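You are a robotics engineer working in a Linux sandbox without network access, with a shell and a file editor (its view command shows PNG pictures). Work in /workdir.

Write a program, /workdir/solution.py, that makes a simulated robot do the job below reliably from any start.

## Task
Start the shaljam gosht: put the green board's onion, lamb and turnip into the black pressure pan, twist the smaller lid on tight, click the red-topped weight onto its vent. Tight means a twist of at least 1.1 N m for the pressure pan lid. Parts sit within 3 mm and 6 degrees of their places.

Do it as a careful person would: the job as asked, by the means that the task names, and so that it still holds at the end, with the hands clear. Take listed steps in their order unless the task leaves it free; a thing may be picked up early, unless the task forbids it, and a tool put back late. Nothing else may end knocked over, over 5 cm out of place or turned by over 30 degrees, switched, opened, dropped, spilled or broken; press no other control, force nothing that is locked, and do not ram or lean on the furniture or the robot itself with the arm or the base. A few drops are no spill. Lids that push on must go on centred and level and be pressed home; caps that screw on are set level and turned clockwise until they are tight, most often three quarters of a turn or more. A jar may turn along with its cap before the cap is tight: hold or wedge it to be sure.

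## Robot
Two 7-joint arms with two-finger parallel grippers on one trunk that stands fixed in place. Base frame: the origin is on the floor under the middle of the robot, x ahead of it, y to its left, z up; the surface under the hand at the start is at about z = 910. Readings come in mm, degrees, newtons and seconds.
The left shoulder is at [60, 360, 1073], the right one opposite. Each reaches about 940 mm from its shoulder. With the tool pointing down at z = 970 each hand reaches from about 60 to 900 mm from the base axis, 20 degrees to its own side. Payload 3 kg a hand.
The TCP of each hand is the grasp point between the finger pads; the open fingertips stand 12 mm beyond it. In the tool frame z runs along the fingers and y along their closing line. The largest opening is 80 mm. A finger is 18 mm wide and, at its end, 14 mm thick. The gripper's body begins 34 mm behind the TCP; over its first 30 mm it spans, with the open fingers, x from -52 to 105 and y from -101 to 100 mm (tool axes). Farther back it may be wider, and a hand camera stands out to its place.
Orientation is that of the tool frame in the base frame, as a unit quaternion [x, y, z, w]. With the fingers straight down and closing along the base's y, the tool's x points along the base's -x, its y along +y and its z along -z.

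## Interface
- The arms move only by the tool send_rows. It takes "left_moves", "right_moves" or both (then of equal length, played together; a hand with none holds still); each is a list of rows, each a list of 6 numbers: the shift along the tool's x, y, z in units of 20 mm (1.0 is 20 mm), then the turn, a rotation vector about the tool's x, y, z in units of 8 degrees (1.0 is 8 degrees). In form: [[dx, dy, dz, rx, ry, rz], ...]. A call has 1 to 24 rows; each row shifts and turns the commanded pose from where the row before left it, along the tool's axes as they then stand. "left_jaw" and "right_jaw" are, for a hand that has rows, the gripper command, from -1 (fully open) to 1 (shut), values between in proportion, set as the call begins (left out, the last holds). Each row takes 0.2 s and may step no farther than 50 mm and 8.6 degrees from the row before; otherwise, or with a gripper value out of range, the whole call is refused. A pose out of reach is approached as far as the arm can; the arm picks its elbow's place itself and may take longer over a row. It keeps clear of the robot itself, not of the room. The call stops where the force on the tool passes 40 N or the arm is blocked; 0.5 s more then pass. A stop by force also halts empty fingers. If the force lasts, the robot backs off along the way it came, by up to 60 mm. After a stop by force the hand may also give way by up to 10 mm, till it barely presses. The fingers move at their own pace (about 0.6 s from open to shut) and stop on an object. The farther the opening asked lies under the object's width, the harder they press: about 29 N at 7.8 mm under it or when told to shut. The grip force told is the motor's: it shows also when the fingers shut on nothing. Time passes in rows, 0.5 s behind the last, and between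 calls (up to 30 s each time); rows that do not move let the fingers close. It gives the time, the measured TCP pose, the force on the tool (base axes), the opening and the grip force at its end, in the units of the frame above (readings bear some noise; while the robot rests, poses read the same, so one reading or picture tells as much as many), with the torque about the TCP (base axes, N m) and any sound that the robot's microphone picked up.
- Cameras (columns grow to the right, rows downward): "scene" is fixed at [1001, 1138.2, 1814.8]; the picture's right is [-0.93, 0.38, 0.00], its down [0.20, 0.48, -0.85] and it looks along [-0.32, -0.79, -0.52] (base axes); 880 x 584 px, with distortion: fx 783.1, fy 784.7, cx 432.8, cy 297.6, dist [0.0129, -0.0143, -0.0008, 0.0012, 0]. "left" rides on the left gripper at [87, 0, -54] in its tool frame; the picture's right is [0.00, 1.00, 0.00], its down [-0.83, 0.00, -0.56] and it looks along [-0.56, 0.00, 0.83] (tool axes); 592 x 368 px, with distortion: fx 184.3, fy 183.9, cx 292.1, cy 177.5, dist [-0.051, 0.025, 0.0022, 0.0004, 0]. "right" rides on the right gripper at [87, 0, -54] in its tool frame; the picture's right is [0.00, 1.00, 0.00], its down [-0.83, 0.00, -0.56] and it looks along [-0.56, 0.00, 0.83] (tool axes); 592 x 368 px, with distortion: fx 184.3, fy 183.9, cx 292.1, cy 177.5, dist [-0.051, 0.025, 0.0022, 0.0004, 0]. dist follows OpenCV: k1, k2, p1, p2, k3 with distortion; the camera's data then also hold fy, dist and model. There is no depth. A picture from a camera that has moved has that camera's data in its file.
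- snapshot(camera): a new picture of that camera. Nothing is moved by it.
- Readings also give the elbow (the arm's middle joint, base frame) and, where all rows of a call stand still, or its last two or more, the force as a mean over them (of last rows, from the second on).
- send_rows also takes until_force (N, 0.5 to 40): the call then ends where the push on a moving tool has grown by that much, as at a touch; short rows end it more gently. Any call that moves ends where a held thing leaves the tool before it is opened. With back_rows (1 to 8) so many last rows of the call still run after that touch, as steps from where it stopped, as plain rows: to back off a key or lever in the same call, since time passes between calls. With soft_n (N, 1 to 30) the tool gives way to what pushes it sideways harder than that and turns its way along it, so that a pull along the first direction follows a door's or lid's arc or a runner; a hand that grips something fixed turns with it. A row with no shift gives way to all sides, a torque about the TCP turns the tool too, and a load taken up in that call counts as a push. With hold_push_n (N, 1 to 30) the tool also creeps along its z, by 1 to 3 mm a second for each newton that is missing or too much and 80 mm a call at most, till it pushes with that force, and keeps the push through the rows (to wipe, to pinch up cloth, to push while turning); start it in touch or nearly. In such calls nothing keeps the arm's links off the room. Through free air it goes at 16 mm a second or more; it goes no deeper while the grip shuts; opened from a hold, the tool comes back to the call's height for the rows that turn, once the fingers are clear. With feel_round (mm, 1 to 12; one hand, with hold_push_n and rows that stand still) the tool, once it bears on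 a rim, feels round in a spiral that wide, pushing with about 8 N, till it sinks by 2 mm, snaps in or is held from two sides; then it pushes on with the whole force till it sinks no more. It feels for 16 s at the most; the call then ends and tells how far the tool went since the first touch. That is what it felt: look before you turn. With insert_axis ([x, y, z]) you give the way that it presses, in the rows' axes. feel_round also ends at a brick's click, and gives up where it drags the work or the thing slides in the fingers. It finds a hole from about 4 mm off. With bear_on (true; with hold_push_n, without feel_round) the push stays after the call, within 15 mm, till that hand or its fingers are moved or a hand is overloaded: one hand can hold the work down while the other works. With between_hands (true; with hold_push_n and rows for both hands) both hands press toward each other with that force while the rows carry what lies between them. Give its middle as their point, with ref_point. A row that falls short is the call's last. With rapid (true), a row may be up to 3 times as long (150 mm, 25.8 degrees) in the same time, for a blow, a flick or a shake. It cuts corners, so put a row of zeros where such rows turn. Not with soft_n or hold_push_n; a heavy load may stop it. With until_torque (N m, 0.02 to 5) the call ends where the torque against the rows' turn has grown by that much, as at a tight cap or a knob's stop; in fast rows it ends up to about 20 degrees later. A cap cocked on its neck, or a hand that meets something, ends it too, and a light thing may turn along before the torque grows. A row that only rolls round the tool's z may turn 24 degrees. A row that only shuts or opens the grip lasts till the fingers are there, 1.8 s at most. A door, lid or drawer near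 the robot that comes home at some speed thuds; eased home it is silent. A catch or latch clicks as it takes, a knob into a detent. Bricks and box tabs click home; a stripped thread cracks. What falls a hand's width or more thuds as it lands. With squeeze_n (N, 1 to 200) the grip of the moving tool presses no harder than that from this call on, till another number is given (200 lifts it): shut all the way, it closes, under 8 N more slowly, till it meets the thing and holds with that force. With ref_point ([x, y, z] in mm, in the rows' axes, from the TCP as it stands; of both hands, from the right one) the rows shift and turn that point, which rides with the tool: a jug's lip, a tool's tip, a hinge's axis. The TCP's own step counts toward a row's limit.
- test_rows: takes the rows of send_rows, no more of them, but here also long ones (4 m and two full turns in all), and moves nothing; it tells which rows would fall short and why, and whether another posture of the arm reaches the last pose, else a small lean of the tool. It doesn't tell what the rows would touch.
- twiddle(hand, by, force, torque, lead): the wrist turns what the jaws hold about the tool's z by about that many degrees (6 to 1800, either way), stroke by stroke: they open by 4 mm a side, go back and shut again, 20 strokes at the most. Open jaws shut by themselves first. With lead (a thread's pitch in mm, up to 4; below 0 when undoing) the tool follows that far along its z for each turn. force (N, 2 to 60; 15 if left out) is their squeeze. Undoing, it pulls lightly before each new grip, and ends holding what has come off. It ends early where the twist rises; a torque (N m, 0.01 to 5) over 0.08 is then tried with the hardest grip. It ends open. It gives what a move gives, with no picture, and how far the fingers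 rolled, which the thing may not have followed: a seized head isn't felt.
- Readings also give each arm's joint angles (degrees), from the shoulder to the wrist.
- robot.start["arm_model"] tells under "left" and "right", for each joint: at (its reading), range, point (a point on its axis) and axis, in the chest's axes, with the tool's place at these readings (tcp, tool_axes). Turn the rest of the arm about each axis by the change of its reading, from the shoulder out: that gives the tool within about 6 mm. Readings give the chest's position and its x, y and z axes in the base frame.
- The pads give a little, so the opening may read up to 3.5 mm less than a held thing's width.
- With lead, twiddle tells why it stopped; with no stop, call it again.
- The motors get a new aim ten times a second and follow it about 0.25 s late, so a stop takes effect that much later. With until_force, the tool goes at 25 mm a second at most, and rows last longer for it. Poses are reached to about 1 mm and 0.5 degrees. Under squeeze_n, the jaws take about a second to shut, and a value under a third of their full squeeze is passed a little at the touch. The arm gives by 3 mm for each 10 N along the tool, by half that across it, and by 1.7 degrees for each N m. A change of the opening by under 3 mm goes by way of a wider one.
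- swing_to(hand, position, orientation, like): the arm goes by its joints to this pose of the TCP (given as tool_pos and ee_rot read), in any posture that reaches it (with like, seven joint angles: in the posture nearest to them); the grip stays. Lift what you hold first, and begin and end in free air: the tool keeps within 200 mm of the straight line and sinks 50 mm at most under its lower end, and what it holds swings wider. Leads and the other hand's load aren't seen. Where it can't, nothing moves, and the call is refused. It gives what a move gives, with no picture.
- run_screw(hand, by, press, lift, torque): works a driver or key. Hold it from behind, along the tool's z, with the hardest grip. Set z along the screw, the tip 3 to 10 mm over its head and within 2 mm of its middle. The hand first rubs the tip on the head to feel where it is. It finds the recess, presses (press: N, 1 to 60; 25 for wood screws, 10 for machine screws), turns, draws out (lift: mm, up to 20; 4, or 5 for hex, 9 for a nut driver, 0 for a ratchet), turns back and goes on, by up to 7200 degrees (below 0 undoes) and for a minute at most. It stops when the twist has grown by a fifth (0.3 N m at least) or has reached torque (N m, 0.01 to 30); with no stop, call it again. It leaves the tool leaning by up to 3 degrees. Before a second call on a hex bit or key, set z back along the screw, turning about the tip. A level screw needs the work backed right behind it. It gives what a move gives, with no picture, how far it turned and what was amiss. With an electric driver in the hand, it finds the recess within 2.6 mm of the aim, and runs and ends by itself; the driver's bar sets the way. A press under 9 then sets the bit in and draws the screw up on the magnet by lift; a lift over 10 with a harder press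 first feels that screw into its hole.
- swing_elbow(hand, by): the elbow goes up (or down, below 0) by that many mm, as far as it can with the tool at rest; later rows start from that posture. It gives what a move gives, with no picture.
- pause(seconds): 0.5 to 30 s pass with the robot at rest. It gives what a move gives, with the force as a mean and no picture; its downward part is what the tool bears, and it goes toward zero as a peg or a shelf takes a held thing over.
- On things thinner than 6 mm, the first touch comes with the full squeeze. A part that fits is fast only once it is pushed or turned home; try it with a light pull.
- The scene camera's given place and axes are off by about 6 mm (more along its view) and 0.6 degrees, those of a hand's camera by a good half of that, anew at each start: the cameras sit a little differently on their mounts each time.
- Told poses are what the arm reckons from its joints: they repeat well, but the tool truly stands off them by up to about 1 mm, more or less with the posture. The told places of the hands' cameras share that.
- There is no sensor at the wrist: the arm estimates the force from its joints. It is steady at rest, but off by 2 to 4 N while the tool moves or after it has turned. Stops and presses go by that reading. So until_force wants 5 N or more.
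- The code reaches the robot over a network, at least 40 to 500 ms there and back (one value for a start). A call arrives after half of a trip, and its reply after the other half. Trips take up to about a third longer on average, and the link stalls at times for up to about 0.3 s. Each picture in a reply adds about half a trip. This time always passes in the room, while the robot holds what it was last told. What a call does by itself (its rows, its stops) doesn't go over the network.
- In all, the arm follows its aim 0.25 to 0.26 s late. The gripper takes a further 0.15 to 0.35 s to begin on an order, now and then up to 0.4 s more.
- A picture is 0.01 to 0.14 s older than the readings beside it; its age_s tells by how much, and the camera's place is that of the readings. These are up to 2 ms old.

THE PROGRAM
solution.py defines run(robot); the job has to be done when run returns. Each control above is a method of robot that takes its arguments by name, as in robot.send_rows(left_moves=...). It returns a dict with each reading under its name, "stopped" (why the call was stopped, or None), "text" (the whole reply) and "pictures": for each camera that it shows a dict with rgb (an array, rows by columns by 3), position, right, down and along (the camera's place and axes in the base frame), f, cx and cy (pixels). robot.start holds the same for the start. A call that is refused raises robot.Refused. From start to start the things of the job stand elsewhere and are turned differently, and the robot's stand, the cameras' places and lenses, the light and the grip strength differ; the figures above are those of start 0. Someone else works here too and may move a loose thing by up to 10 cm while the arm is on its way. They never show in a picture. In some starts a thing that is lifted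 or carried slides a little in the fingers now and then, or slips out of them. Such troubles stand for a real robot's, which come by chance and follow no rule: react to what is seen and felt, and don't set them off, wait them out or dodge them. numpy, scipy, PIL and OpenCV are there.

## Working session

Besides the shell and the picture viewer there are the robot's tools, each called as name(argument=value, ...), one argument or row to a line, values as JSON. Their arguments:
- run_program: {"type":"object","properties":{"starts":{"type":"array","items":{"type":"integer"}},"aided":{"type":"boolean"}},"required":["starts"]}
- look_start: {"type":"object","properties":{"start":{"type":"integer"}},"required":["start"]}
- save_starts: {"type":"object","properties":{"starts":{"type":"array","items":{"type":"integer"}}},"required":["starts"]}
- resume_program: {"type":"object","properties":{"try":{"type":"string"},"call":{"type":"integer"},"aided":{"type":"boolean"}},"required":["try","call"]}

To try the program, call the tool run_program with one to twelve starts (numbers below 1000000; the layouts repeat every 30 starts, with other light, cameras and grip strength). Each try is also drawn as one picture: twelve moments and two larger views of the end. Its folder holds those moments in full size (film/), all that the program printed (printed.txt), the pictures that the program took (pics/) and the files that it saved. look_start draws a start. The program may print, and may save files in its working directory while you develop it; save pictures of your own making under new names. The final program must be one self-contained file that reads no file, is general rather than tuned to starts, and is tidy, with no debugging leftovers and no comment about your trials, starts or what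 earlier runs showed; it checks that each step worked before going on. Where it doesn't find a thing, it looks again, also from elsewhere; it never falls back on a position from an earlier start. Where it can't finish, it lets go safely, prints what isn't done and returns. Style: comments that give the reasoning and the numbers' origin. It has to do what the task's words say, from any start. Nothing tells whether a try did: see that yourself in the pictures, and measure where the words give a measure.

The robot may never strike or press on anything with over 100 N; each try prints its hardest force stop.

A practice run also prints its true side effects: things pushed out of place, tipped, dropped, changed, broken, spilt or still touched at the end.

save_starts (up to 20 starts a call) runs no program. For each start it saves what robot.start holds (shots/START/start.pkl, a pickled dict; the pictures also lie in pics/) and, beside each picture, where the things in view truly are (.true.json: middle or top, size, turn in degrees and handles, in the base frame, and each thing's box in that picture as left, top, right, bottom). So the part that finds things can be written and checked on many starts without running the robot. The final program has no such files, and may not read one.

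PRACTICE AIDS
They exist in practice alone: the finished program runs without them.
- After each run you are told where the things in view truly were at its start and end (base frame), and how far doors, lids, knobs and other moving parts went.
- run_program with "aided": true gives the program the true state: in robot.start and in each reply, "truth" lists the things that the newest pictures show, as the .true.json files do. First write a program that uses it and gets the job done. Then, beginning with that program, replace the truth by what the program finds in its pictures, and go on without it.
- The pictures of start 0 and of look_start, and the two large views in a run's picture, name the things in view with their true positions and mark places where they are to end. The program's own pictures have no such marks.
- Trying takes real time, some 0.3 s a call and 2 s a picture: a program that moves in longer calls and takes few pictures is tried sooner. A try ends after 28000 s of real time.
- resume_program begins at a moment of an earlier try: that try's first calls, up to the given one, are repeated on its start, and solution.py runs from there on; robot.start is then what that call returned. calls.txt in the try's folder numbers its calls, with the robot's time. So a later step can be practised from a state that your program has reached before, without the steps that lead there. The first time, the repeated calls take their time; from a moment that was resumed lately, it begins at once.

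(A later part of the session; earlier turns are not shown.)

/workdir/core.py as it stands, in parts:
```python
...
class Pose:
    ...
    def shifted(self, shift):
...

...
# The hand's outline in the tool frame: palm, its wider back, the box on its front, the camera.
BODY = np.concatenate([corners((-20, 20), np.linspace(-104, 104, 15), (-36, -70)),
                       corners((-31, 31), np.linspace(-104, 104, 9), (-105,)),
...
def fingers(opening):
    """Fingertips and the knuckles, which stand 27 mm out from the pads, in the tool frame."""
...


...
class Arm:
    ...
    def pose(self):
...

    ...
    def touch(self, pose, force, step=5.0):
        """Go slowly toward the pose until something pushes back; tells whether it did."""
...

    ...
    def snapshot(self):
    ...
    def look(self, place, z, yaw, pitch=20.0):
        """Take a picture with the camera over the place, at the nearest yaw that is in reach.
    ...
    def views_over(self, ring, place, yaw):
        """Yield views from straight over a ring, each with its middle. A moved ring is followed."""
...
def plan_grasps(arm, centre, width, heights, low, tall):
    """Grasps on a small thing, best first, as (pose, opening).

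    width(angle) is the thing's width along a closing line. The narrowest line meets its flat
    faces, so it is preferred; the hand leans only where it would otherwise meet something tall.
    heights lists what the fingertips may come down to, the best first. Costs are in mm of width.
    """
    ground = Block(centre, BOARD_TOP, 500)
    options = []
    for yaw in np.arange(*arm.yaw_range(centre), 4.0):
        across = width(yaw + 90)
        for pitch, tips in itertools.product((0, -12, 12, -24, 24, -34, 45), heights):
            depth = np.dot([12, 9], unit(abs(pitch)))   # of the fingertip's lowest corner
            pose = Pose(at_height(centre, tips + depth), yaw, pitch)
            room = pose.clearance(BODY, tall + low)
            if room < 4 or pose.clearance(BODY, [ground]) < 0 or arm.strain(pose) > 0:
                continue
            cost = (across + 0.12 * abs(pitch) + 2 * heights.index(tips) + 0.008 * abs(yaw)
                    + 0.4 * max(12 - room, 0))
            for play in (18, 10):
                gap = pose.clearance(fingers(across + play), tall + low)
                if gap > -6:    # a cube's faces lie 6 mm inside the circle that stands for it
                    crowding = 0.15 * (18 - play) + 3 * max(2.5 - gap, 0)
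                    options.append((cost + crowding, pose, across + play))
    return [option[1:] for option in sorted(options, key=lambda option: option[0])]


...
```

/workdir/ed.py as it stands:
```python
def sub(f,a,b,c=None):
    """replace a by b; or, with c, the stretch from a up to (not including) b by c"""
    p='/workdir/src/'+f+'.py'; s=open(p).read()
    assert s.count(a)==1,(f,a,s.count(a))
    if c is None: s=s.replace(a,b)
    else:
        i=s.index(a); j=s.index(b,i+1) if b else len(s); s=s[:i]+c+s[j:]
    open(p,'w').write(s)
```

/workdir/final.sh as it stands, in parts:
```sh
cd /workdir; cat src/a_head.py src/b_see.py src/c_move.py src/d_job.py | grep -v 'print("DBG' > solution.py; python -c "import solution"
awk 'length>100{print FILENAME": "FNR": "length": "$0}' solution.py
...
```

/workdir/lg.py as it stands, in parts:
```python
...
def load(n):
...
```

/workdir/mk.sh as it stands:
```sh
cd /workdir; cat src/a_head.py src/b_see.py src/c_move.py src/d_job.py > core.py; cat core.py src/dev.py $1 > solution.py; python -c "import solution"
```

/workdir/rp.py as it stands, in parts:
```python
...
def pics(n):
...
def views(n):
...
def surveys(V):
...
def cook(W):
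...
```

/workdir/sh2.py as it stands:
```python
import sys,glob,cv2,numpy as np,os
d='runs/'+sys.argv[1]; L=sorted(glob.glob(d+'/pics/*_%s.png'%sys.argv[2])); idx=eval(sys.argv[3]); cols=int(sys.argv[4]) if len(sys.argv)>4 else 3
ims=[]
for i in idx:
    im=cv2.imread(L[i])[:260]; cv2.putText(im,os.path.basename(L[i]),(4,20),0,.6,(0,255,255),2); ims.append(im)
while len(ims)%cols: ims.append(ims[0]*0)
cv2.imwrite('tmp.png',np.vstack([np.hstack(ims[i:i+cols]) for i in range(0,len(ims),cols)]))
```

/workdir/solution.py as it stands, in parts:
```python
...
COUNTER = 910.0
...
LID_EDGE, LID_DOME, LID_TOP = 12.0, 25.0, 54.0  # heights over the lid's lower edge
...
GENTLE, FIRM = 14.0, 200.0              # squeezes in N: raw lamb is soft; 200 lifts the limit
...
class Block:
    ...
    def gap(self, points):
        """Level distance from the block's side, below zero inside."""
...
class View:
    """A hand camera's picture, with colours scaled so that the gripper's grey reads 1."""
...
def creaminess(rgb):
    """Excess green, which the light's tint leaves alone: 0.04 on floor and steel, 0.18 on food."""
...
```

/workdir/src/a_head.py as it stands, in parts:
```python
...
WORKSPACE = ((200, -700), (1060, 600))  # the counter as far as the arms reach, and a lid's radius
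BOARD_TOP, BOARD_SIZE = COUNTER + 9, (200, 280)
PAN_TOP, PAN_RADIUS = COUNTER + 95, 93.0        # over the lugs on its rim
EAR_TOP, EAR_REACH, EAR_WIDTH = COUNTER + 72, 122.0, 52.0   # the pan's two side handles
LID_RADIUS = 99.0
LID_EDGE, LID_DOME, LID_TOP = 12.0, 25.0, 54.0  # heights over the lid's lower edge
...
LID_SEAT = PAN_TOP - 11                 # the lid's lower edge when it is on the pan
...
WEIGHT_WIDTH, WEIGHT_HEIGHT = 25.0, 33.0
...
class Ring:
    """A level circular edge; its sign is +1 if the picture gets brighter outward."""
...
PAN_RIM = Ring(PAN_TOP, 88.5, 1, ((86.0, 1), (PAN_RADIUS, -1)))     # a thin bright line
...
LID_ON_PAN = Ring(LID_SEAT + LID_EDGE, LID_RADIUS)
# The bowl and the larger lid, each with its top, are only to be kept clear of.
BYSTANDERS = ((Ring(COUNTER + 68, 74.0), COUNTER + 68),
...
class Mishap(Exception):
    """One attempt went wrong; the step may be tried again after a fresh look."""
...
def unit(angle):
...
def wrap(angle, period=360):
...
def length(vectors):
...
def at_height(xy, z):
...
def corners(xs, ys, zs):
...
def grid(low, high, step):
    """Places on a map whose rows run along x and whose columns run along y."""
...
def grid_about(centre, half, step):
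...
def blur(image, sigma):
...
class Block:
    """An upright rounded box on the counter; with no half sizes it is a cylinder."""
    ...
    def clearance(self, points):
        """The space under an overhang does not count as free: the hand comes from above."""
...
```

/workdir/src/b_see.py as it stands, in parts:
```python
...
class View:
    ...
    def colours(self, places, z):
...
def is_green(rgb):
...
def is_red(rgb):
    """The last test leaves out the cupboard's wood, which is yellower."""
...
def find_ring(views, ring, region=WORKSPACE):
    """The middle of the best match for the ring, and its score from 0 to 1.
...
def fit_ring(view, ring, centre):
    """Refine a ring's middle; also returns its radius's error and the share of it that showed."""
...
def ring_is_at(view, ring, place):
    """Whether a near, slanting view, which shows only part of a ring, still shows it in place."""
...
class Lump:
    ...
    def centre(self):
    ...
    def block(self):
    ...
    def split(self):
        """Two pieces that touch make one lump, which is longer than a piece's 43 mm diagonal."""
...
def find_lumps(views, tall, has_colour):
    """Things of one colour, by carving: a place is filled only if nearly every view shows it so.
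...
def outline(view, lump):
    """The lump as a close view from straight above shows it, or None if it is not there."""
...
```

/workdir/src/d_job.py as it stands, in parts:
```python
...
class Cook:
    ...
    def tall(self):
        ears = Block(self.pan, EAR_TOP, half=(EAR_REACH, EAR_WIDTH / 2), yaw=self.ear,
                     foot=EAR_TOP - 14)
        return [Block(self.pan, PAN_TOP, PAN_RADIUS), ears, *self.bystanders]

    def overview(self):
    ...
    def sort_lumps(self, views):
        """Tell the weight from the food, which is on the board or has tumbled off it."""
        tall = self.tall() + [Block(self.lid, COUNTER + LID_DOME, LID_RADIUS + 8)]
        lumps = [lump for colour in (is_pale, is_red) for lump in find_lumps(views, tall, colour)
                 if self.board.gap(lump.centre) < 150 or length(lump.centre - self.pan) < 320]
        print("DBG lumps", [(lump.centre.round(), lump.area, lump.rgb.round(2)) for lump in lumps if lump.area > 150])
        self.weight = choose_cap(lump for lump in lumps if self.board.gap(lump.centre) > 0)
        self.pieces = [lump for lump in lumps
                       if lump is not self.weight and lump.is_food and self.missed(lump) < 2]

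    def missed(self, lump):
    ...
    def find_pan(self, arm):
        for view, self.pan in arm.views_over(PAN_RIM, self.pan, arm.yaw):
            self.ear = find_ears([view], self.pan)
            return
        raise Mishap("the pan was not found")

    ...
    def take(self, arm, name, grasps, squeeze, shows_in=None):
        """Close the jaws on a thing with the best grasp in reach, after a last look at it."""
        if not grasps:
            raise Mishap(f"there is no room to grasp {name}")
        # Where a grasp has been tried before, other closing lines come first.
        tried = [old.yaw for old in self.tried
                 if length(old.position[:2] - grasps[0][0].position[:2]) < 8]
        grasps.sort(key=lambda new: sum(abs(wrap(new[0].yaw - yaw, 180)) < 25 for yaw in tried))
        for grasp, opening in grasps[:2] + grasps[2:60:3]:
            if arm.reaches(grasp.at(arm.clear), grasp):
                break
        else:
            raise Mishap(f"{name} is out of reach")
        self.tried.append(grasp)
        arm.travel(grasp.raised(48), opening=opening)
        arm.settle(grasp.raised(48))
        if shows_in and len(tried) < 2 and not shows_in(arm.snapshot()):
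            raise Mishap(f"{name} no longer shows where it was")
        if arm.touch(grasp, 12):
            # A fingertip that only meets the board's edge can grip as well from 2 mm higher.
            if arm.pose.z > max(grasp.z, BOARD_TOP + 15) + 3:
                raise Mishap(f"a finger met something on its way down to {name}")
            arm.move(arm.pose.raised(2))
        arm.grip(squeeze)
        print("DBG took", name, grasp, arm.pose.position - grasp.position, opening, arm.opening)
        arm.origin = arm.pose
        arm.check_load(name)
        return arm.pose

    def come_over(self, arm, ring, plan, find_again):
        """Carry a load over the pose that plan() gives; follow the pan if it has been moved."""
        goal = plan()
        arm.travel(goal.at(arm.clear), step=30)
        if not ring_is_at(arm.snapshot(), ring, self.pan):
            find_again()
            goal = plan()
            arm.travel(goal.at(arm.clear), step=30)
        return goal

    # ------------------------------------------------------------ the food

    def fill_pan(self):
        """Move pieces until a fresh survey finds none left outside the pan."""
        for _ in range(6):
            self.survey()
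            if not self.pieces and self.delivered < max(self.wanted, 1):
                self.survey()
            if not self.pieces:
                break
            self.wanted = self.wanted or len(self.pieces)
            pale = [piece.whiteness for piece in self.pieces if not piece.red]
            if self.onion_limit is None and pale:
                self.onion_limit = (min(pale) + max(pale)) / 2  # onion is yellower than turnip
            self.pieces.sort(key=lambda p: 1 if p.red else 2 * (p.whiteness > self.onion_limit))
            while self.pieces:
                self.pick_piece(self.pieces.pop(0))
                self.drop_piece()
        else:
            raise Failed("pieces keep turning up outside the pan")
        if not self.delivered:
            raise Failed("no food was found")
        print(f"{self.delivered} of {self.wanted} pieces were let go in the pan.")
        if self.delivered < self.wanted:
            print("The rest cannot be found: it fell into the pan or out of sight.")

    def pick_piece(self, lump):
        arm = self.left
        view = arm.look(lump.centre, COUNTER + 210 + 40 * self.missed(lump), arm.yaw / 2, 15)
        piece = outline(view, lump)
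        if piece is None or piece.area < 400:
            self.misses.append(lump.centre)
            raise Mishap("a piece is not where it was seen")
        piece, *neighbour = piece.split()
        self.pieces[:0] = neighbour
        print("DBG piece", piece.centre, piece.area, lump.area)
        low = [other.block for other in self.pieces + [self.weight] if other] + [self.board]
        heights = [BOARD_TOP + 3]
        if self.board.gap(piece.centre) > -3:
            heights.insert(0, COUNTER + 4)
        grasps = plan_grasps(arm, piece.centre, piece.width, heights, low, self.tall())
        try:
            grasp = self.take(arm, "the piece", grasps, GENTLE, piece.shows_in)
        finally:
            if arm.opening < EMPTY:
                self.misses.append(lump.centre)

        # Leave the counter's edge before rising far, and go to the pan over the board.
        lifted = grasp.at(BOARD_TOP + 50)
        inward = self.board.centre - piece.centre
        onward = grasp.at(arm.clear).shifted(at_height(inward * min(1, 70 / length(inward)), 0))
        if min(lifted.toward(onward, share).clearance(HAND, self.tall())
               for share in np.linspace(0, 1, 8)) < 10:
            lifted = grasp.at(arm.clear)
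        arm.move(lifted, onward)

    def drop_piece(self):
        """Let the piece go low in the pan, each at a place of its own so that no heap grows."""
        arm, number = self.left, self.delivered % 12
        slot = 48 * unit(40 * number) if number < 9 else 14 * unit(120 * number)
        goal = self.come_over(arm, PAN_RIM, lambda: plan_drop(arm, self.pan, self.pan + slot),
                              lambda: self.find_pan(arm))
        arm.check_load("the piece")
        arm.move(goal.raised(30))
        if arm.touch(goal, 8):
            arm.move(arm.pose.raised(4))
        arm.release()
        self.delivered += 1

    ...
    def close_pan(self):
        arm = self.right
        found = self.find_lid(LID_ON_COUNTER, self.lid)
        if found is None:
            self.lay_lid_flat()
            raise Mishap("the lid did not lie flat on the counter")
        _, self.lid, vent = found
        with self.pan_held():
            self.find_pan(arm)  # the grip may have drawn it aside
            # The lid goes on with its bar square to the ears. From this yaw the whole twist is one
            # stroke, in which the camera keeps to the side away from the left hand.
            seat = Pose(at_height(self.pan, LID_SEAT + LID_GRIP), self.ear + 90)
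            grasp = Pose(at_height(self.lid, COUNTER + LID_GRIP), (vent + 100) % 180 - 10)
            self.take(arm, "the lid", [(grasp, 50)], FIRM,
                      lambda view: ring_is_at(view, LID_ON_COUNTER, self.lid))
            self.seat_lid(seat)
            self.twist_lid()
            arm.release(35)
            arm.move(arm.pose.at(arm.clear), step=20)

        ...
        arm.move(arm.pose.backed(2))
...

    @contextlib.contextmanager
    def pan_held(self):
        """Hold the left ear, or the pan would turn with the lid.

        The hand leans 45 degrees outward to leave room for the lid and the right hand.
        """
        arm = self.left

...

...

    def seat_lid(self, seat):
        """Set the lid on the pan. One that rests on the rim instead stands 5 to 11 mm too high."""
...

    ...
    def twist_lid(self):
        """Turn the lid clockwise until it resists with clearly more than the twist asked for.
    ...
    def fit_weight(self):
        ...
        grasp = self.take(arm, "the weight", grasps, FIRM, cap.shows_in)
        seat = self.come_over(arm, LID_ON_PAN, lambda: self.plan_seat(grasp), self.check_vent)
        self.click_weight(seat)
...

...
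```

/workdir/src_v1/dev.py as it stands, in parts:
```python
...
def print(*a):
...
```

save_starts(
  starts=[1020,1021,1022,1023,1024,1025,1026,1027,1028,1029,1030,1031,1032,1033,1034,1035,1036,1037,1038,1039],
)

```text
shots/1020: start.pkl, pics/000_scene.true.json, pics/000_right.true.json, pics/000_left.true.json
shots/1021: start.pkl, pics/000_scene.true.json, pics/000_right.true.json, pics/000_left.true.json
shots/1022: start.pkl, pics/000_scene.true.json, pics/000_right.true.json, pics/000_left.true.json
shots/1023: start.pkl, pics/000_scene.true.json, pics/000_right.true.json, pics/000_left.true.json
shots/1024: start.pkl, pics/000_scene.true.json, pics/000_right.true.json, pics/000_left.true.json
shots/1025: start.pkl, pics/000_scene.true.json, pics/000_right.true.json, pics/000_left.true.json
shots/1026: start.pkl, pics/000_scene.true.json, pics/000_right.true.json, pics/000_left.true.json
shots/1027: start.pkl, pics/000_scene.true.json, pics/000_right.true.json, pics/000_left.true.json
shots/1028: start.pkl, pics/000_scene.true.json, pics/000_right.true.json, pics/000_left.true.json
shots/1029: start.pkl, pics/000_scene.true.json, pics/000_right.true.json, pics/000_left.true.json
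shots/1030: start.pkl, pics/000_scene.true.json, pics/000_right.true.json, pics/000_left.true.json
shots/1031: start.pkl, pics/000_scene.true.json, pics/000_right.true.json, pics/000_left.true.json
shots/1032: start.pkl, pics/000_scene.true.json, pics/000_right.true.json, pics/000_left.true.json
shots/1033: start.pkl, pics/000_scene.true.json, pics/000_right.true.json, pics/000_left.true.json
shots/1034: start.pkl, pics/000_scene.true.json, pics/000_right.true.json, pics/000_left.true.json
shots/1035: start.pkl, pics/000_scene.true.json, pics/000_right.true.json, pics/000_left.true.json
shots/1036: start.pkl, pics/000_scene.true.json, pics/000_right.true.json, pics/000_left.true.json
shots/1037: start.pkl, pics/000_scene.true.json, pics/000_right.true.json, pics/000_left.true.json
shots/1038: start.pkl, pics/000_scene.true.json, pics/000_right.true.json, pics/000_left.true.json
shots/1039: start.pkl, pics/000_scene.true.json, pics/000_right.true.json, pics/000_left.true.json
```

```bash
cd /workdir && python - <<'E'
from rp import *
for n in ('020_start212','020_start236','024_start347','024_start339'):
    P=pics(n)
    for s in ('left','right'):
        print(n,s,[int(np.median(p['rgb'][-6:,250:340,1])) for b,p in P.items() if b.endswith(s)][:9])
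E
ls runs/024_start339/pics/*right.png | tail -20 | xargs -n1 basename | tr '\n' ' '; echo; ls runs/024_start335/pics/*right.png | sed -n 15,32p | xargs -n1 basename | tr '\n' ' '; python sh2.py 024_start339 right '[-2,-1]' 2; cp tmp.png tmp/a.png; python sh2.py 024_start335 right 'range(17,25)' 2; python -c "
import cv2,numpy as np; cv2.imwrite('tmp.png',np.vstack([cv2.imread('tmp/a.png'),cv2.imread('tmp.png')]))"
```

```text
020_start212 left [140, 155, 154, 119, 155, 144, 79, 144, 155]
020_start212 right [81, 85, 74, 81, 81, 114, 62, 83, 72]
020_start236 left [147, 179, 125, 115, 169, 167, 92, 169, 136]
020_start236 right [82, 118, 124, 109, 118, 114, 89, 119, 112]
024_start347 left [219, 242, 199, 194, 252, 194, 135, 233, 213]
024_start347 right [167, 206, 177, 143, 162, 178, 133, 191, 153]
024_start339 left [181, 194, 168, 165, 225, 171, 93, 173, 197]
024_start339 right [191, 218, 216, 161, 215, 195, 129, 206, 226]
244_right.png 247_right.png 253_right.png 256_right.png 291_right.png 293_right.png 300_right.png 302_right.png 308_right.png 311_right.png 317_right.png 319_right.png 326_right.png 328_right.png 334_right.png 336_right.png 343_right.png 345_right.png 351_right.png 353_right.png 
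257_right.png 265_right.png 269_right.png 301_right.png 303_right.png 310_right.png 318_right.png 320_right.png 322_right.png 324_right.png 327_right.png 329_right.png 331_right.png 333_right.png 337_right.png 339_right.png 341_right.png 343_right.png 
```

View /workdir/tmp.png

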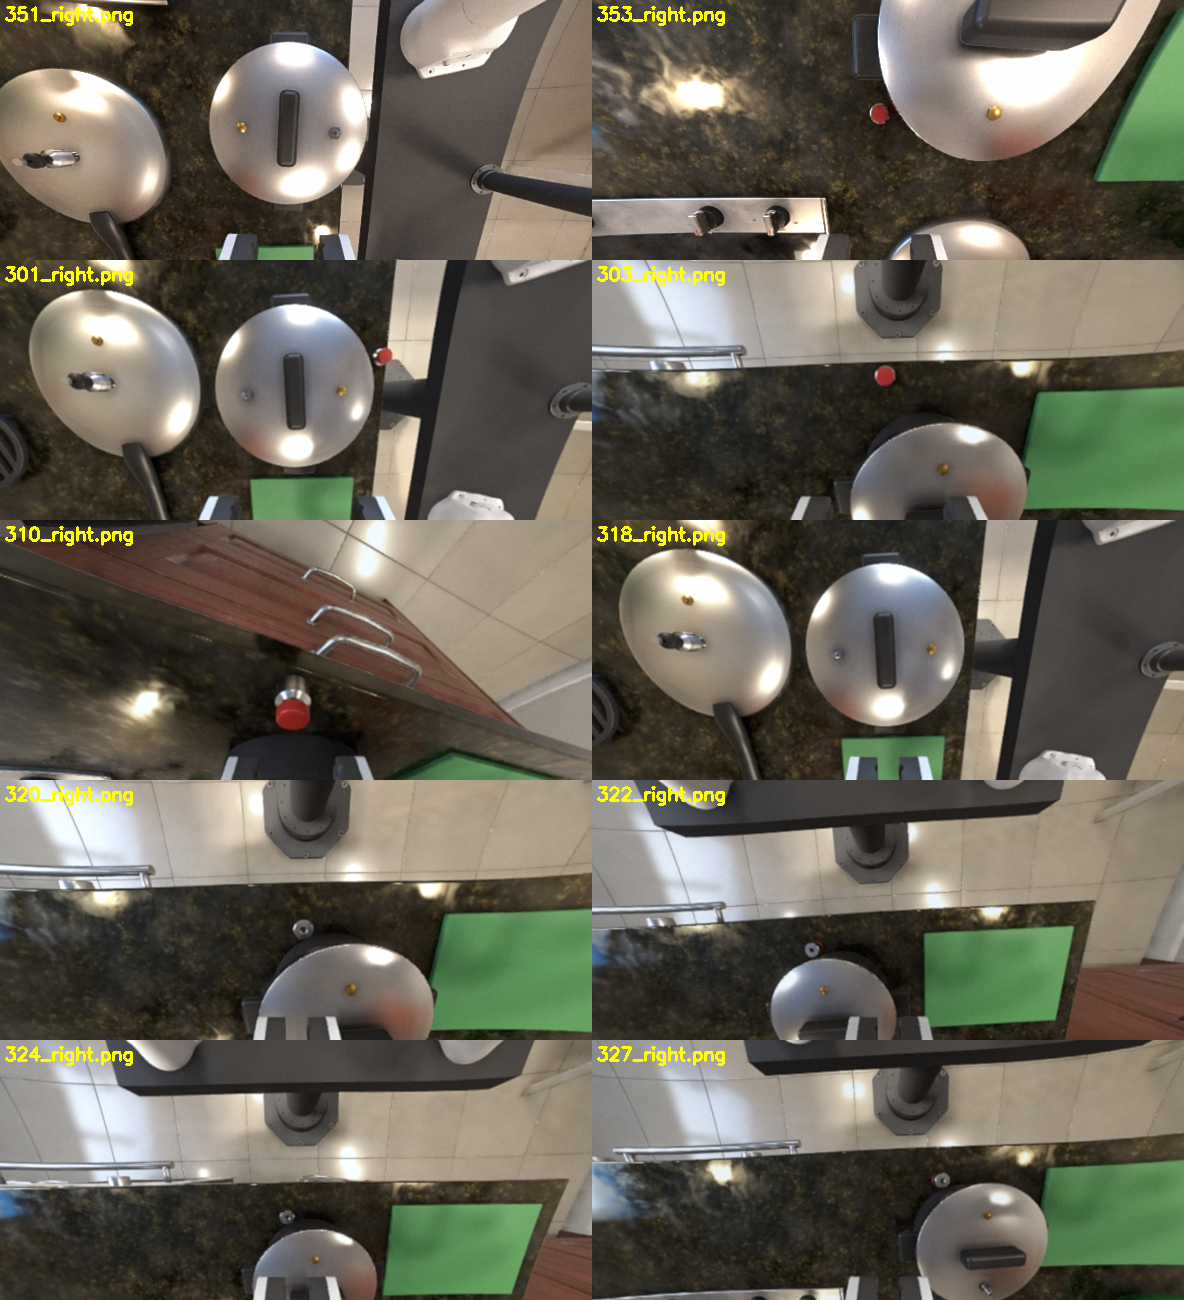

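```bash
cd /workdir && cat > t20.py <<'E'
from rp import *
V=views('024_start335'); W=[v for v in V if 321<int(v.name[:3])<334]; pan=np.array([559.,-31])
c=cook(surveys(V)[-1]); c.pan=pan; tall=c.tall()+[Block(pan,LID_SEAT+20,LID_RADIUS)]
for ring in (Ring(943,12.0),Ring(943,12.0,-1,((12.0,-1),(4.0,1))),Ring(940,12.5)):
    p,s=find_ring(W,ring,(pan-300,pan+300)); print(p,s,[tuple(np.r_[find_ring(W,ring,r)].round(2)) for r in ((pan-300,pan+[300,-100]),(pan+[-300,20],pan+300))])
for l in find_lumps(W,tall,lambda rgb:(rgb.max(-1)>0.4)&~is_green(rgb)):
    if length(l.centre-pan)<350: print(l.centre.round(),l.area,l.rgb,[int((is_red(x[0])&x[1]).sum()) for x in (v.colours(grid_about(l.centre,14,1),915) for v in W)])
ims=[cv2.resize(np.clip(v.colours(grid_about(np.array([459.,-74]),30,.5),943)[0][...,::-1]*170,0,255).astype(np.uint8),(180,180)) for v in [v for v in V if v.name[:3]=='320']+W]
cv2.imwrite('tmp.png',np.hstack(ims))
v=[v for v in V if v.name[:3]=='320'][0]; print(fit_ring(v,Ring(943,12.0),np.array([460.,-75])))
E
python t20.py
```

```text
[459.  -73.5] 0.7065856456756592 [(749.0, -186.0, 0.44), (829.0, 81.5, 0.55)]
[459.  -73.5] 0.6502078175544739 [(749.0, -183.5, 0.29), (834.0, 76.5, 0.34)]
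[459.  -73.5] 0.7061021327972412 [(751.5, -183.5, 0.44), (831.5, 81.5, 0.55)]
[324. -65.] 130388.0 [1.05 1.01 0.9 ] [0, 0, 0, 0, 0, 0]
[458. -76.] 392.0 [0.64 0.64 0.67] [67, 1, 104, 101, 0, 0]
[ 662. -249.] 108.0 [0.4  0.37 0.31] [0, 0, 0, 0, 0, 0]
[ 702. -318.] 6160.0 [0.87 0.88 0.87] [0, 0, 0, 0, 0, 0]
[689.  24.] 80.0 [0.43 0.38 0.28] [0, 0, 0, 0, 0, 0]
[747.  37.] 120.0 [0.64 0.58 0.5 ] [0, 0, 0, 0, 0, 0]
[787. 120.] 80.0 [0.43 0.35 0.23] [0, 0, 0, 0, 0, 0]
[831. 143.] 184.0 [0.44 0.42 0.38] [0, 0, 0, 0, 0, 0]
[835.  92.] 564.0 [0.45 0.42 0.39] [0, 0, 0, 0, 0, 0]
(array([458.63, -73.55]), 0.6126741612480711, 0.9722222222222222)
```

View /workdir/tmp.png

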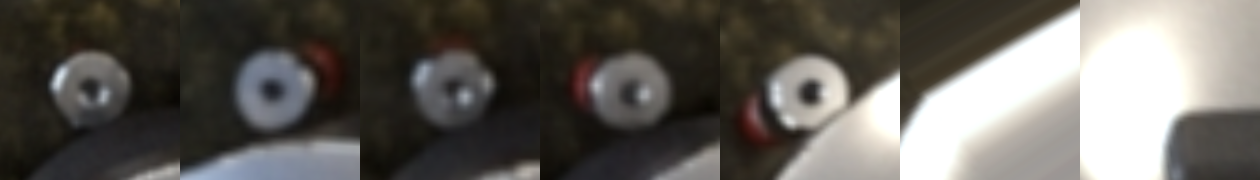

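```bash
cd /workdir && cp -r src src_v2 && cp solution.py solution_v2.py && python - <<'E'
from ed import sub
sub('b_see','''        self.log = np.log(self.light + 0.13)
''','''        self.log = np.log(self.light + 0.13)
        # A bright camera clips turnip to plain white; what is clipped is brighter than it reads.
        self.rgb[picture["rgb"][..., 1] > 240] *= max(1, BURNT_OUT * grey[1] / 225)
''')
sub('b_see','''    return (r > 0.42) & (g > 0.85 * r) & (g < 1.25 * r) & ((creaminess(rgb) > 0.1) | (g > 1.35))
''','''    creamy = (creaminess(rgb) > 0.1) | (g > BURNT_OUT)
    return creamy & (r > 0.42) & (g > 0.85 * r) & (g < 1.25 * r)
''')
sub('a_head','''GENTLE, FIRM''','''BURNT_OUT = 1.35                        # brightness from which colours fade; the floor reads 1.05
GENTLE, FIRM''')
E
sh mk.sh; cat > t21.py <<'E'
from rp import *
def truth(s):
    T={}
    for c in ('left','right','scene'):
        for t in json.load(open(f'shots/{s%30}/pics/000_{c}.true.json'))['things']:
            if t['name'] in ('onion wedge','lamb morsel','turnip cube'): T[tuple(t['centre'])]=t
    return list(T.values())
def gained(v,target):
    k=target/v.greyv[1] if target else 1
    p=dict(v.picture); p['rgb']=np.clip(p['rgb']*float(k),0,255).astype(np.uint8); w=View(p,np.minimum(v.greyv*k,255),np.zeros(6)); w.position,w.axes,w.side,w.name=v.position,v.axes,v.side,v.name; return w
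if __name__=='__main__':
  for n in sorted(os.path.basename(p) for a in sys.argv[2:] for p in glob.glob('runs/'+a)):
    V=views(n); S=surveys(V); c=cook(S[0]); T=truth(int(n[9:])); line=n[9:]
    for target in eval(sys.argv[1]):
        W=[gained(v,target) for v in S[0]]; tall=c.tall()+[Block(c.lid,COUNTER+LID_DOME,LID_RADIUS+8)]
        L=[l for l in find_lumps(W,tall,is_pale) if c.board.gap(l.centre)<150 or length(l.centre-c.pan)<320]
        real=[min([l for l in L if l.area>150],key=lambda l:length(l.centre-t['centre'][:2])) for t in T if t['name'][0]!='l']
        err=max(length(l.centre-t['centre'][:2]) for l,t in zip(real,[t for t in T if t['name'][0]!='l']))
        line+=' || a%d-%d e%d cr%.2f'%(min(l.area for l in real),max(l.area for l in real),err,min(creaminess(l.rgb) for l in real))
        line+=''.join(' (%d,%d a%d g%.1f c%.2f)'%(*(l.centre-c.board.centre),l.area,l.rgb[1],creaminess(l.rgb)) for l in L if l not in real and l.area>250 and l.rgb[1]>.6)
    print(line,flush=True)
E
(timeout 570 python t21.py '(0,215,235)' '023*' > o1.txt 2>&1 & timeout 570 python t21.py '(0,215,235)' '024*' > o2.txt 2>&1; wait); cat o1.txt o2.txt
```

```text
300 || a1112-1336 e2 cr0.15 || a1112-1340 e2 cr0.14 || a1112-1356 e1 cr0.06
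301 || a1120-1336 e3 cr0.15 || a1116-1336 e3 cr0.18 || a1124-1360 e3 cr0.11
303 || a1004-1532 e3 cr0.15 || a980-1440 e2 cr0.03 || a968-1460 e3 cr0.03 (-178,111 a544 g1.5 c0.12) (-147,218 a3612 g1.5 c0.12)
307 || a1092-1364 e4 cr0.14 || a1092-1364 e4 cr0.03 || a1092-1372 e4 cr-0.02
308 || a1048-1236 e1 cr0.16 || a1032-1240 e1 cr0.14 || a1040-1248 e1 cr0.06
311 || a1084-1256 e3 cr0.15 || a1084-1256 e3 cr0.18 || a1092-1300 e4 cr0.17 (-180,-299 a252 g1.5 c0.08)
313 || a1084-1312 e2 cr0.18 || a1084-1332 e2 cr0.14 || a1092-1288 e2 cr0.04
314 || a1124-1472 e5 cr0.20 || a1124-1496 e5 cr0.14 (135,-582 a428 g1.5 c0.14) || a1128-1460 e4 cr0.08 (135,-585 a544 g1.5 c0.08)
316 || a904-1284 e5 cr0.11 || a908-1280 e5 cr0.03 || a856-1288 e5 cr0.03 (-158,180 a380 g1.5 c0.12) (-128,154 a368 g0.9 c0.03)
319 || a1056-1364 e2 cr0.14 || a1056-1360 e2 cr0.20 (-241,-320 a520 g1.5 c0.16) (-198,-334 a408 g1.5 c0.15) (-158,-403 a608 g1.5 c0.19) || a1016-1392 e2 cr0.10 (-266,-213 a2368 g1.5 c0.15) (-242,-310 a1528 g1.5 c0.09) (-181,-309 a4636 g1.5 c0.12) (-157,-405 a660 g1.5 c0.07)
332 || a1004-1316 e2 cr0.13 || a1004-1304 e2 cr0.05 || a1008-1316 e2 cr0.03 (-216,-477 a596 g1.5 c0.07) (-181,-554 a584 g1.5 c0.12)
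334 || a1028-1296 e2 cr0.14 || a1028-1296 e2 cr-0.00 || a1032-1296 e2 cr-0.00
335 || a1040-1216 e2 cr0.18 || a1048-1236 e2 cr0.15 || a1048-1240 e2 cr0.07
336 || a1000-1320 e3 cr0.15 || a1008-1328 e3 cr0.05 || a1012-1332 e3 cr0.02
339 || a1088-1532 e3 cr0.12 || a1044-1540 e3 cr0.10 || a1048-1512 e3 cr0.04
340 || a1068-1412 e2 cr0.17 || a1060-1412 e2 cr0.12 || a1064-1428 e2 cr0.06
342 || a988-1296 e2 cr0.15 || a988-1304 e2 cr0.08 || a992-1304 e2 cr0.05
345 || a1036-1268 e3 cr0.19 || a1036-1268 e3 cr0.07 || a1092-1316 e2 cr0.02
347 || a816-1340 e4 cr0.09 || a816-1308 e4 cr0.09 || a820-1312 e4 cr0.03 (-183,-324 a276 g1.5 c0.10)
348 || a1116-1292 e1 cr0.16 || a1132-1292 e2 cr0.01 || a1140-1312 e2 cr-0.01 (-257,-461 a536 g1.5 c-0.01) (-206,159 a956 g1.5 c0.09) (-208,-347 a720 g1.5 c0.06) (-167,-563 a1024 g1.5 c0.04)
```

```bash
cd /workdir && python - <<'E'
from ed import sub
sub('a_head','''BURNT_OUT = 1.35                        # brightness from which colours fade; the floor reads 1.05
''','''BURNT_OUT = 1.8                         # a brightness that floor (1.0) and food (1.3) stay under
''')
sub('b_see','''        # A bright camera clips turnip to plain white; what is clipped is brighter than it reads.
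        self.rgb[picture["rgb"][..., 1] > 240] *= max(1, BURNT_OUT * grey[1] / 225)
''','''        # A bright camera clips turnip to plain white, so clipped pixels are marked as burnt out.
        self.rgb[picture["rgb"][..., 1] > 240] *= BURNT_OUT * grey[1] / 210
''')
sub('b_see','''def is_green(rgb):''','''def is_stone(rgb):
    return (rgb.max(-1) < 0.6) & ~is_green(rgb)


def is_green(rgb):''')
sub('b_see','''            stone = (rgb.max(2) < 0.6) & ~is_green(rgb)
            maps.append((blur(log, 1) - blur(log, 4), seen & steep & stone))''','''            maps.append((blur(log, 1) - blur(log, 4), seen & steep & is_stone(rgb)))''')
sub('b_see','''def find_lumps(views, tall, has_colour):''','''def find_lumps(views, tall, has_colour, z=COUNTER + 19):''')
sub('b_see','''    step, z = 2.0, COUNTER + 19
''','''    step = 2.0
''')
sub('b_see','''        creamy = self.rgb[1] > 0.65 and creaminess(self.rgb) > 0.09
''','''        creamy = self.rgb[1] > (0.65 if creaminess(self.rgb) > 0.085 else BURNT_OUT)
''')
sub('b_see','''    centre, size, yaw = cv2.minAreaRect(cells.astype(np.float32))
    if np.abs(np.sort(size) - BOARD_SIZE).max() > 40:
        return None
    return Block(np.array(centre), BOARD_TOP, half=(size[0] / 2, size[1] / 2), yaw=yaw)
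''','''    board = Block.around(cells, BOARD_TOP)
    return board if np.abs(2 * np.sort(board.half) - BOARD_SIZE).max() < 40 else None
''')
sub('a_head','''    def gap(self, points):''','''    @classmethod
    def around(cls, places, top):
        centre, size, yaw = cv2.minAreaRect(places.astype(np.float32))
        return cls(np.array(centre), top, half=(size[0] / 2, size[1] / 2), yaw=yaw)

    def gap(self, points):''')
sub('d_job','''        lumps = [lump for colour in (is_pale, is_red) for lump in find_lumps(views, tall, colour)
                 if self.board.gap(lump.centre) < 150 or length(lump.centre - self.pan) < 320]
''','''        stone = max(find_lumps(views, tall, is_stone, COUNTER), key=lambda lump: lump.area)
        self.counter = Block.around(stone.cells, COUNTER)
        lumps = [lump for colour in (is_pale, is_red) for lump in find_lumps(views, tall, colour)
                 if self.counter.gap(lump.centre) < 5
                 and (self.board.gap(lump.centre) < 150 or length(lump.centre - self.pan) < 320)]
''')
sub('d_job','''        self.board = self.pan = self.ear = self.lid = self.vent = self.weight = None
''','''        self.counter = self.board = self.pan = self.ear = self.lid = self.vent = self.weight = None
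''')
E
sh mk.sh; cat > t22.py <<'E'
from t21 import *
for n in sorted(os.path.basename(p) for a in sys.argv[2:] for p in glob.glob('runs/'+a)):
    V=views(n); S=surveys(V); c=cook(S[0]); T=truth(int(n[9:])); line=n[9:]
    for target in eval(sys.argv[1]):
        W=[gained(v,target) for v in S[0]]
        with quiet(): c.sort_lumps(W)
        P=c.pieces; real=[min(P,key=lambda l:length(l.centre-t['centre'][:2])) for t in T]
        err=max(length(l.centre-t['centre'][:2]) for l,t in zip(real,T)); eo=[]
        for v in V[12:]:
            l,t=min(zip(real,T),key=lambda x:length(x[0].centre-v.position[:2]))
            if v.side=='left' and abs(v.position[2]-1120)<15 and length(l.centre-v.position[:2])<15:
                o=outline(gained(v,target),l); eo.append((length(o.centre-t['centre'][:2]),o.area) if o else (99,0))
        eo=np.array(eo)
        line+=' || n%d a%d e%d in%d yaw%.1f o: e%.1f a%d-%d'%(len(P),min(l.area for l in real if not l.red),err,-max(c.counter.gap(l.centre) for l in real+[c.weight]),wrap(c.counter.yaw,90),eo[:,0].max(),eo[:,1].min(),eo[:,1].max())
        if len(S)>1:
            d=cook(S[-1])
            with quiet(): d.sort_lumps([gained(v,target) for v in S[-1]])
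            line+=' end%d'%len(d.pieces)
    print(line,flush=True)
E
(timeout 575 python t22.py '(0,225)' '023*' > o1.txt 2>&1 & timeout 575 python t22.py '(0,225)' '024*' > o2.txt 2>&1; wait); cat o1.txt o2.txt
```

```text
300 || n11 a1112 e3 in18 yaw-0.5 o: e2.4 a571-949 end0 || n11 a1112 e3 in20 yaw-0.4 o: e2.4 a570-953 end0
301 || n11 a1120 e4 in19 yaw-3.7 o: e3.1 a563-963 end0 || n11 a1120 e4 in19 yaw-3.7 o: e3.0 a560-964 end0
303 || n11 a1004 e3 in15 yaw-0.2 o: e2.8 a533-912 end0 || n11 a1000 e3 in13 yaw-0.2 o: e2.8 a533-1026 end0
307 || n9 a1092 e99 in18 yaw-1.0 o: e101.3 a539-970 end0 || n9 a1092 e99 in17 yaw-1.0 o: e101.4 a539-973 end0
308 || n10 a1048 e60 in-4 yaw-16.9 o: e2.0 a589-858 end0 || n9 a1052 e97 in0 yaw-16.9 o: e1.9 a589-860 end0
311 || n11 a1084 e3 in22 yaw-3.8 o: e1.9 a570-954 end0 || n11 a1088 e3 in22 yaw-3.8 o: e1.9 a571-956 end0
313 || n11 a1084 e3 in21 yaw-0.5 o: e2.8 a534-904 end0 || n11 a1084 e3 in21 yaw-0.5 o: e2.8 a535-915 end0
314 || n11 a1124 e5 in10 yaw-2.5 o: e2.1 a574-975 end0 || n12 a1128 e5 in10 yaw-2.5 o: e2.1 a574-978 end1
316 || n11 a880 e5 in32 yaw0.0 o: e1.6 a568-897 end0 || n11 a884 e5 in32 yaw0.0 o: e1.3 a568-906 end0
332 || n11 a1004 e3 in16 yaw-0.2 o: e4.0 a563-888 end0 || n11 a1016 e3 in16 yaw-0.2 o: e4.0 a562-899 end0
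334 || n11 a1028 e2 in18 yaw0.0 o: e1.4 a581-964 end0 || n11 a1040 e3 in18 yaw0.0 o: e1.4 a581-986 end0
335 || n11 a1044 e2 in18 yaw-0.1 o: e1.5 a579-906 end0 || n11 a1068 e2 in18 yaw-0.1 o: e1.5 a578-914 end0
336 || n11 a1000 e3 in18 yaw0.0 o: e3.3 a554-950 end0 || n11 a1004 e3 in18 yaw0.0 o: e3.3 a559-960 end0
339 || n11 a1088 e3 in19 yaw-1.6 o: e3.4 a581-1013 end0 || n11 a1060 e3 in19 yaw-1.6 o: e3.4 a579-1015 end0
340 || n11 a1068 e2 in12 yaw-3.2 o: e2.0 a527-944 end0 || n11 a1072 e2 in12 yaw-3.2 o: e2.0 a528-952 end0
342 || n8 a988 e113 in19 yaw0.0 o: e113.4 a549-899 end0 || n8 a1004 e113 in19 yaw0.0 o: e113.4 a550-901 end0
345 || n11 a1036 e5 in17 yaw0.0 o: e2.7 a568-926 end0 || n11 a1048 e5 in17 yaw0.0 o: e2.7 a564-930 end0
347 || n11 a792 e4 in20 yaw0.1 o: e1.4 a540-879 end1 || n11 a832 e4 in20 yaw0.1 o: e1.3 a540-879 end1
```

```bash
cd /workdir && python - <<'E'
from ed import sub
# take the counter filter out again
sub('b_see','''def is_stone(rgb):
    return (rgb.max(-1) < 0.6) & ~is_green(rgb)


def is_green(rgb):''','''def is_green(rgb):''')
sub('b_see','''            maps.append((blur(log, 1) - blur(log, 4), seen & steep & is_stone(rgb)))''','''            stone = (rgb.max(2) < 0.6) & ~is_green(rgb)
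            maps.append((blur(log, 1) - blur(log, 4), seen & steep & stone))''')
sub('b_see','''def find_lumps(views, tall, has_colour, z=COUNTER + 19):''','''def find_lumps(views, tall, has_colour):''')
sub('b_see','''    step = 2.0
    places = grid(*WORKSPACE, step)
    looks, filled''','''    step, z = 2.0, COUNTER + 19
    places = grid(*WORKSPACE, step)
    looks, filled''')
sub('b_see','''    board = Block.around(cells, BOARD_TOP)
    return board if np.abs(2 * np.sort(board.half) - BOARD_SIZE).max() < 40 else None
''','''    centre, size, yaw = cv2.minAreaRect(cells.astype(np.float32))
    if np.abs(np.sort(size) - BOARD_SIZE).max() > 40:
        return None
    return Block(np.array(centre), BOARD_TOP, half=(size[0] / 2, size[1] / 2), yaw=yaw)
''')
sub('a_head','''    @classmethod
    def around(cls, places, top):''','''    def gap(self, points):''','')
sub('d_job','''        stone = max(find_lumps''','''        print("DBG lumps"''','''        lumps = [lump for colour in (is_pale, is_red) for lump in find_lumps(views, tall, colour)
                 if self.board.gap(lump.centre) < 150 or length(lump.centre - self.pan) < 320]
''')
sub('d_job','''        self.counter = self.board = self.pan = self.ear = self.lid = self.vent = self.weight = None
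''','''        self.board = self.pan = self.ear = self.lid = self.vent = self.weight = None
        self.rim = PAN_RIM  # the edge by which the pan is known: its own, later the lid's
''')

# fingers keep clear of tall things
sub('c_move','''                gap = pose.clearance(fingers(across + play), tall + low)
                if gap > -6:    # a cube's faces lie 6 mm inside the circle that stands for it
                    crowding = 0.15 * (18 - play) + 3 * max(2.5 - gap, 0)
''','''                gaps = [pose.clearance(fingers(across + play), blocks) for blocks in (tall, low)]
                # A cube's faces lie 6 mm inside the circle that stands for it.
                if gaps[0] > 1.5 and gaps[1] > -6:
                    crowding = 0.15 * (18 - play) + 3 * max(2.5 - min(gaps), 0)
''')
sub('c_move','corners((-20, 20), np.linspace(-104, 104, 15), (-36, -70))','corners((-20, 20), np.linspace(-104, 104, 35), (-36, -53, -70))')
sub('a_head','''# The bowl and the larger lid''','''WEIGHT_FOOT = Ring(COUNTER + WEIGHT_HEIGHT, 12.0, -1, ((12.0, -1), (4.0, 1)))   # if upside down
# The bowl and the larger lid''')

sub('d_job','''        return [Block(self.pan, PAN_TOP, PAN_RADIUS), ears, *self.bystanders]
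''','''        lid = [Block(self.pan, LID_SEAT + 20, LID_RADIUS)] if self.rim is LID_ON_PAN else []
        return [Block(self.pan, PAN_TOP, PAN_RADIUS), ears, *lid, *self.bystanders]
''')
sub('d_job','arm.views_over(PAN_RIM, self.pan, arm.yaw)','arm.views_over(self.rim, self.pan, arm.yaw)')
sub('d_job','def come_over(self, arm, ring, plan, find_again):','def come_over(self, arm, plan, find_again):')
sub('d_job','ring_is_at(arm.snapshot(), ring, self.pan)','ring_is_at(arm.snapshot(), self.rim, self.pan)')
sub('d_job','self.come_over(arm, PAN_RIM, lambda','self.come_over(arm, lambda')
sub('d_job','self.come_over(arm, LID_ON_PAN, lambda','self.come_over(arm, lambda')
sub('d_job','''            self.twist_lid()
''','''            self.twist_lid()
            self.rim = LID_ON_PAN
''')

# pan_held moves up among the general helpers, with make_room after it
s=open('src/d_job.py').read()
i=s.index('    @contextlib.contextmanager'); j=s.index('    def seat_lid'); held=s[i:j]; s=s[:i]+s[j:]
held=held.replace('''"""Hold the left ear, or the pan would turn with the lid.

        The hand leans 45 degrees outward to leave room for the lid and the right hand.
        """''','''"""Hold the left ear; the hand leans outward, clear of the lid and the right hand."""''')
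room='''    def make_room(self, name, place):
        """Draw the pan 30 mm away from a thing that lies too close to it for the hand."""
        if length(place - self.pan) > EAR_REACH + 25:
            raise Mishap(f"there is no room to grasp {name}")
        others = [self.board, *self.bystanders]
        if self.rim is PAN_RIM:
            others.append(Block(self.lid, COUNTER + LID_TOP, LID_RADIUS))
            others += [lump.block for lump in self.pieces + [self.weight] if lump]

        def room(shift):
            pan = self.pan + shift
            # The board lies on the counter, so a pan well behind its near edge stands safely.
            crowding = max(PAN_RADIUS + 5 - min(block.gap(pan) for block in others),
                           self.board.centre[0] - 60 - pan[0], 0)
            return length(pan - place) - 3 * crowding

        shift = max(30 * unit(np.arange(0, 360, 15)), key=room)
        with self.pan_held():
            self.left.touch(self.left.pose.shifted(at_height(shift, 0)), 30, step=3)
        raise Mishap(f"the pan was drawn away from {name}")

'''
k=s.index('    # ------------------------------------------------------------ the food')
open('src/d_job.py','w').write(s[:k]+held+room+s[k:])
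sub('d_job','''        with self.pan_held():
            self.find_pan(arm)  #''','''        with self.pan_held():   # or it would turn with the lid
            self.find_pan(arm)  #''')
sub('d_job','''        if not grasps:
            raise Mishap(f"there is no room to grasp {name}")
        # Where''','''        # Where''')

sub('d_job','''                self.pick_piece(self.pieces.pop(0))
''','''                self.pick_piece()
''')
sub('d_job','''    def pick_piece(self, lump):''','''        try:
            grasp = self.take(arm, "the piece"''','''    def grasps_on(self, piece):
        low = [other.block for other in self.pieces + [self.weight] if other not in (None, piece)]
        heights = [BOARD_TOP + 3]
        if self.board.gap(piece.centre) > -3:
            heights.insert(0, COUNTER + 4)
        return plan_grasps(self.left, piece.centre, piece.width, heights, low + [self.board],
                           self.tall())

    def pick_piece(self):
        """Lift the next piece. Those that lie against the pan wait till the way to its ear is free."""
        arm = self.left
        lump = next((lump for lump in self.pieces if not self.cramped(lump)), None)
        if lump is None:
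            self.make_room("a piece", self.pieces[0].centre)
        self.pieces.remove(lump)
        view = arm.look(lump.centre, COUNTER + 210 + 40 * self.missed(lump), arm.yaw / 2, 15)
        piece = outline(view, lump)
        if piece is None or piece.area < 400:
            self.misses.append(lump.centre)
            raise Mishap("a piece is not where it was seen")
        piece, *neighbour = piece.split()
        self.pieces[:0] = neighbour
        print("DBG piece", piece.centre, piece.area, lump.area)
        grasps = self.grasps_on(piece)
''')
E
sed -n '/def pick_piece/,/def drop_piece/p' src/d_job.py | head -5
```

```text
    def pick_piece(self):
        """Lift the next piece. Those that lie against the pan wait till the way to its ear is free."""
        arm = self.left
        lump = next((lump for lump in self.pieces if not self.cramped(lump)), None)
        if lump is None:
```

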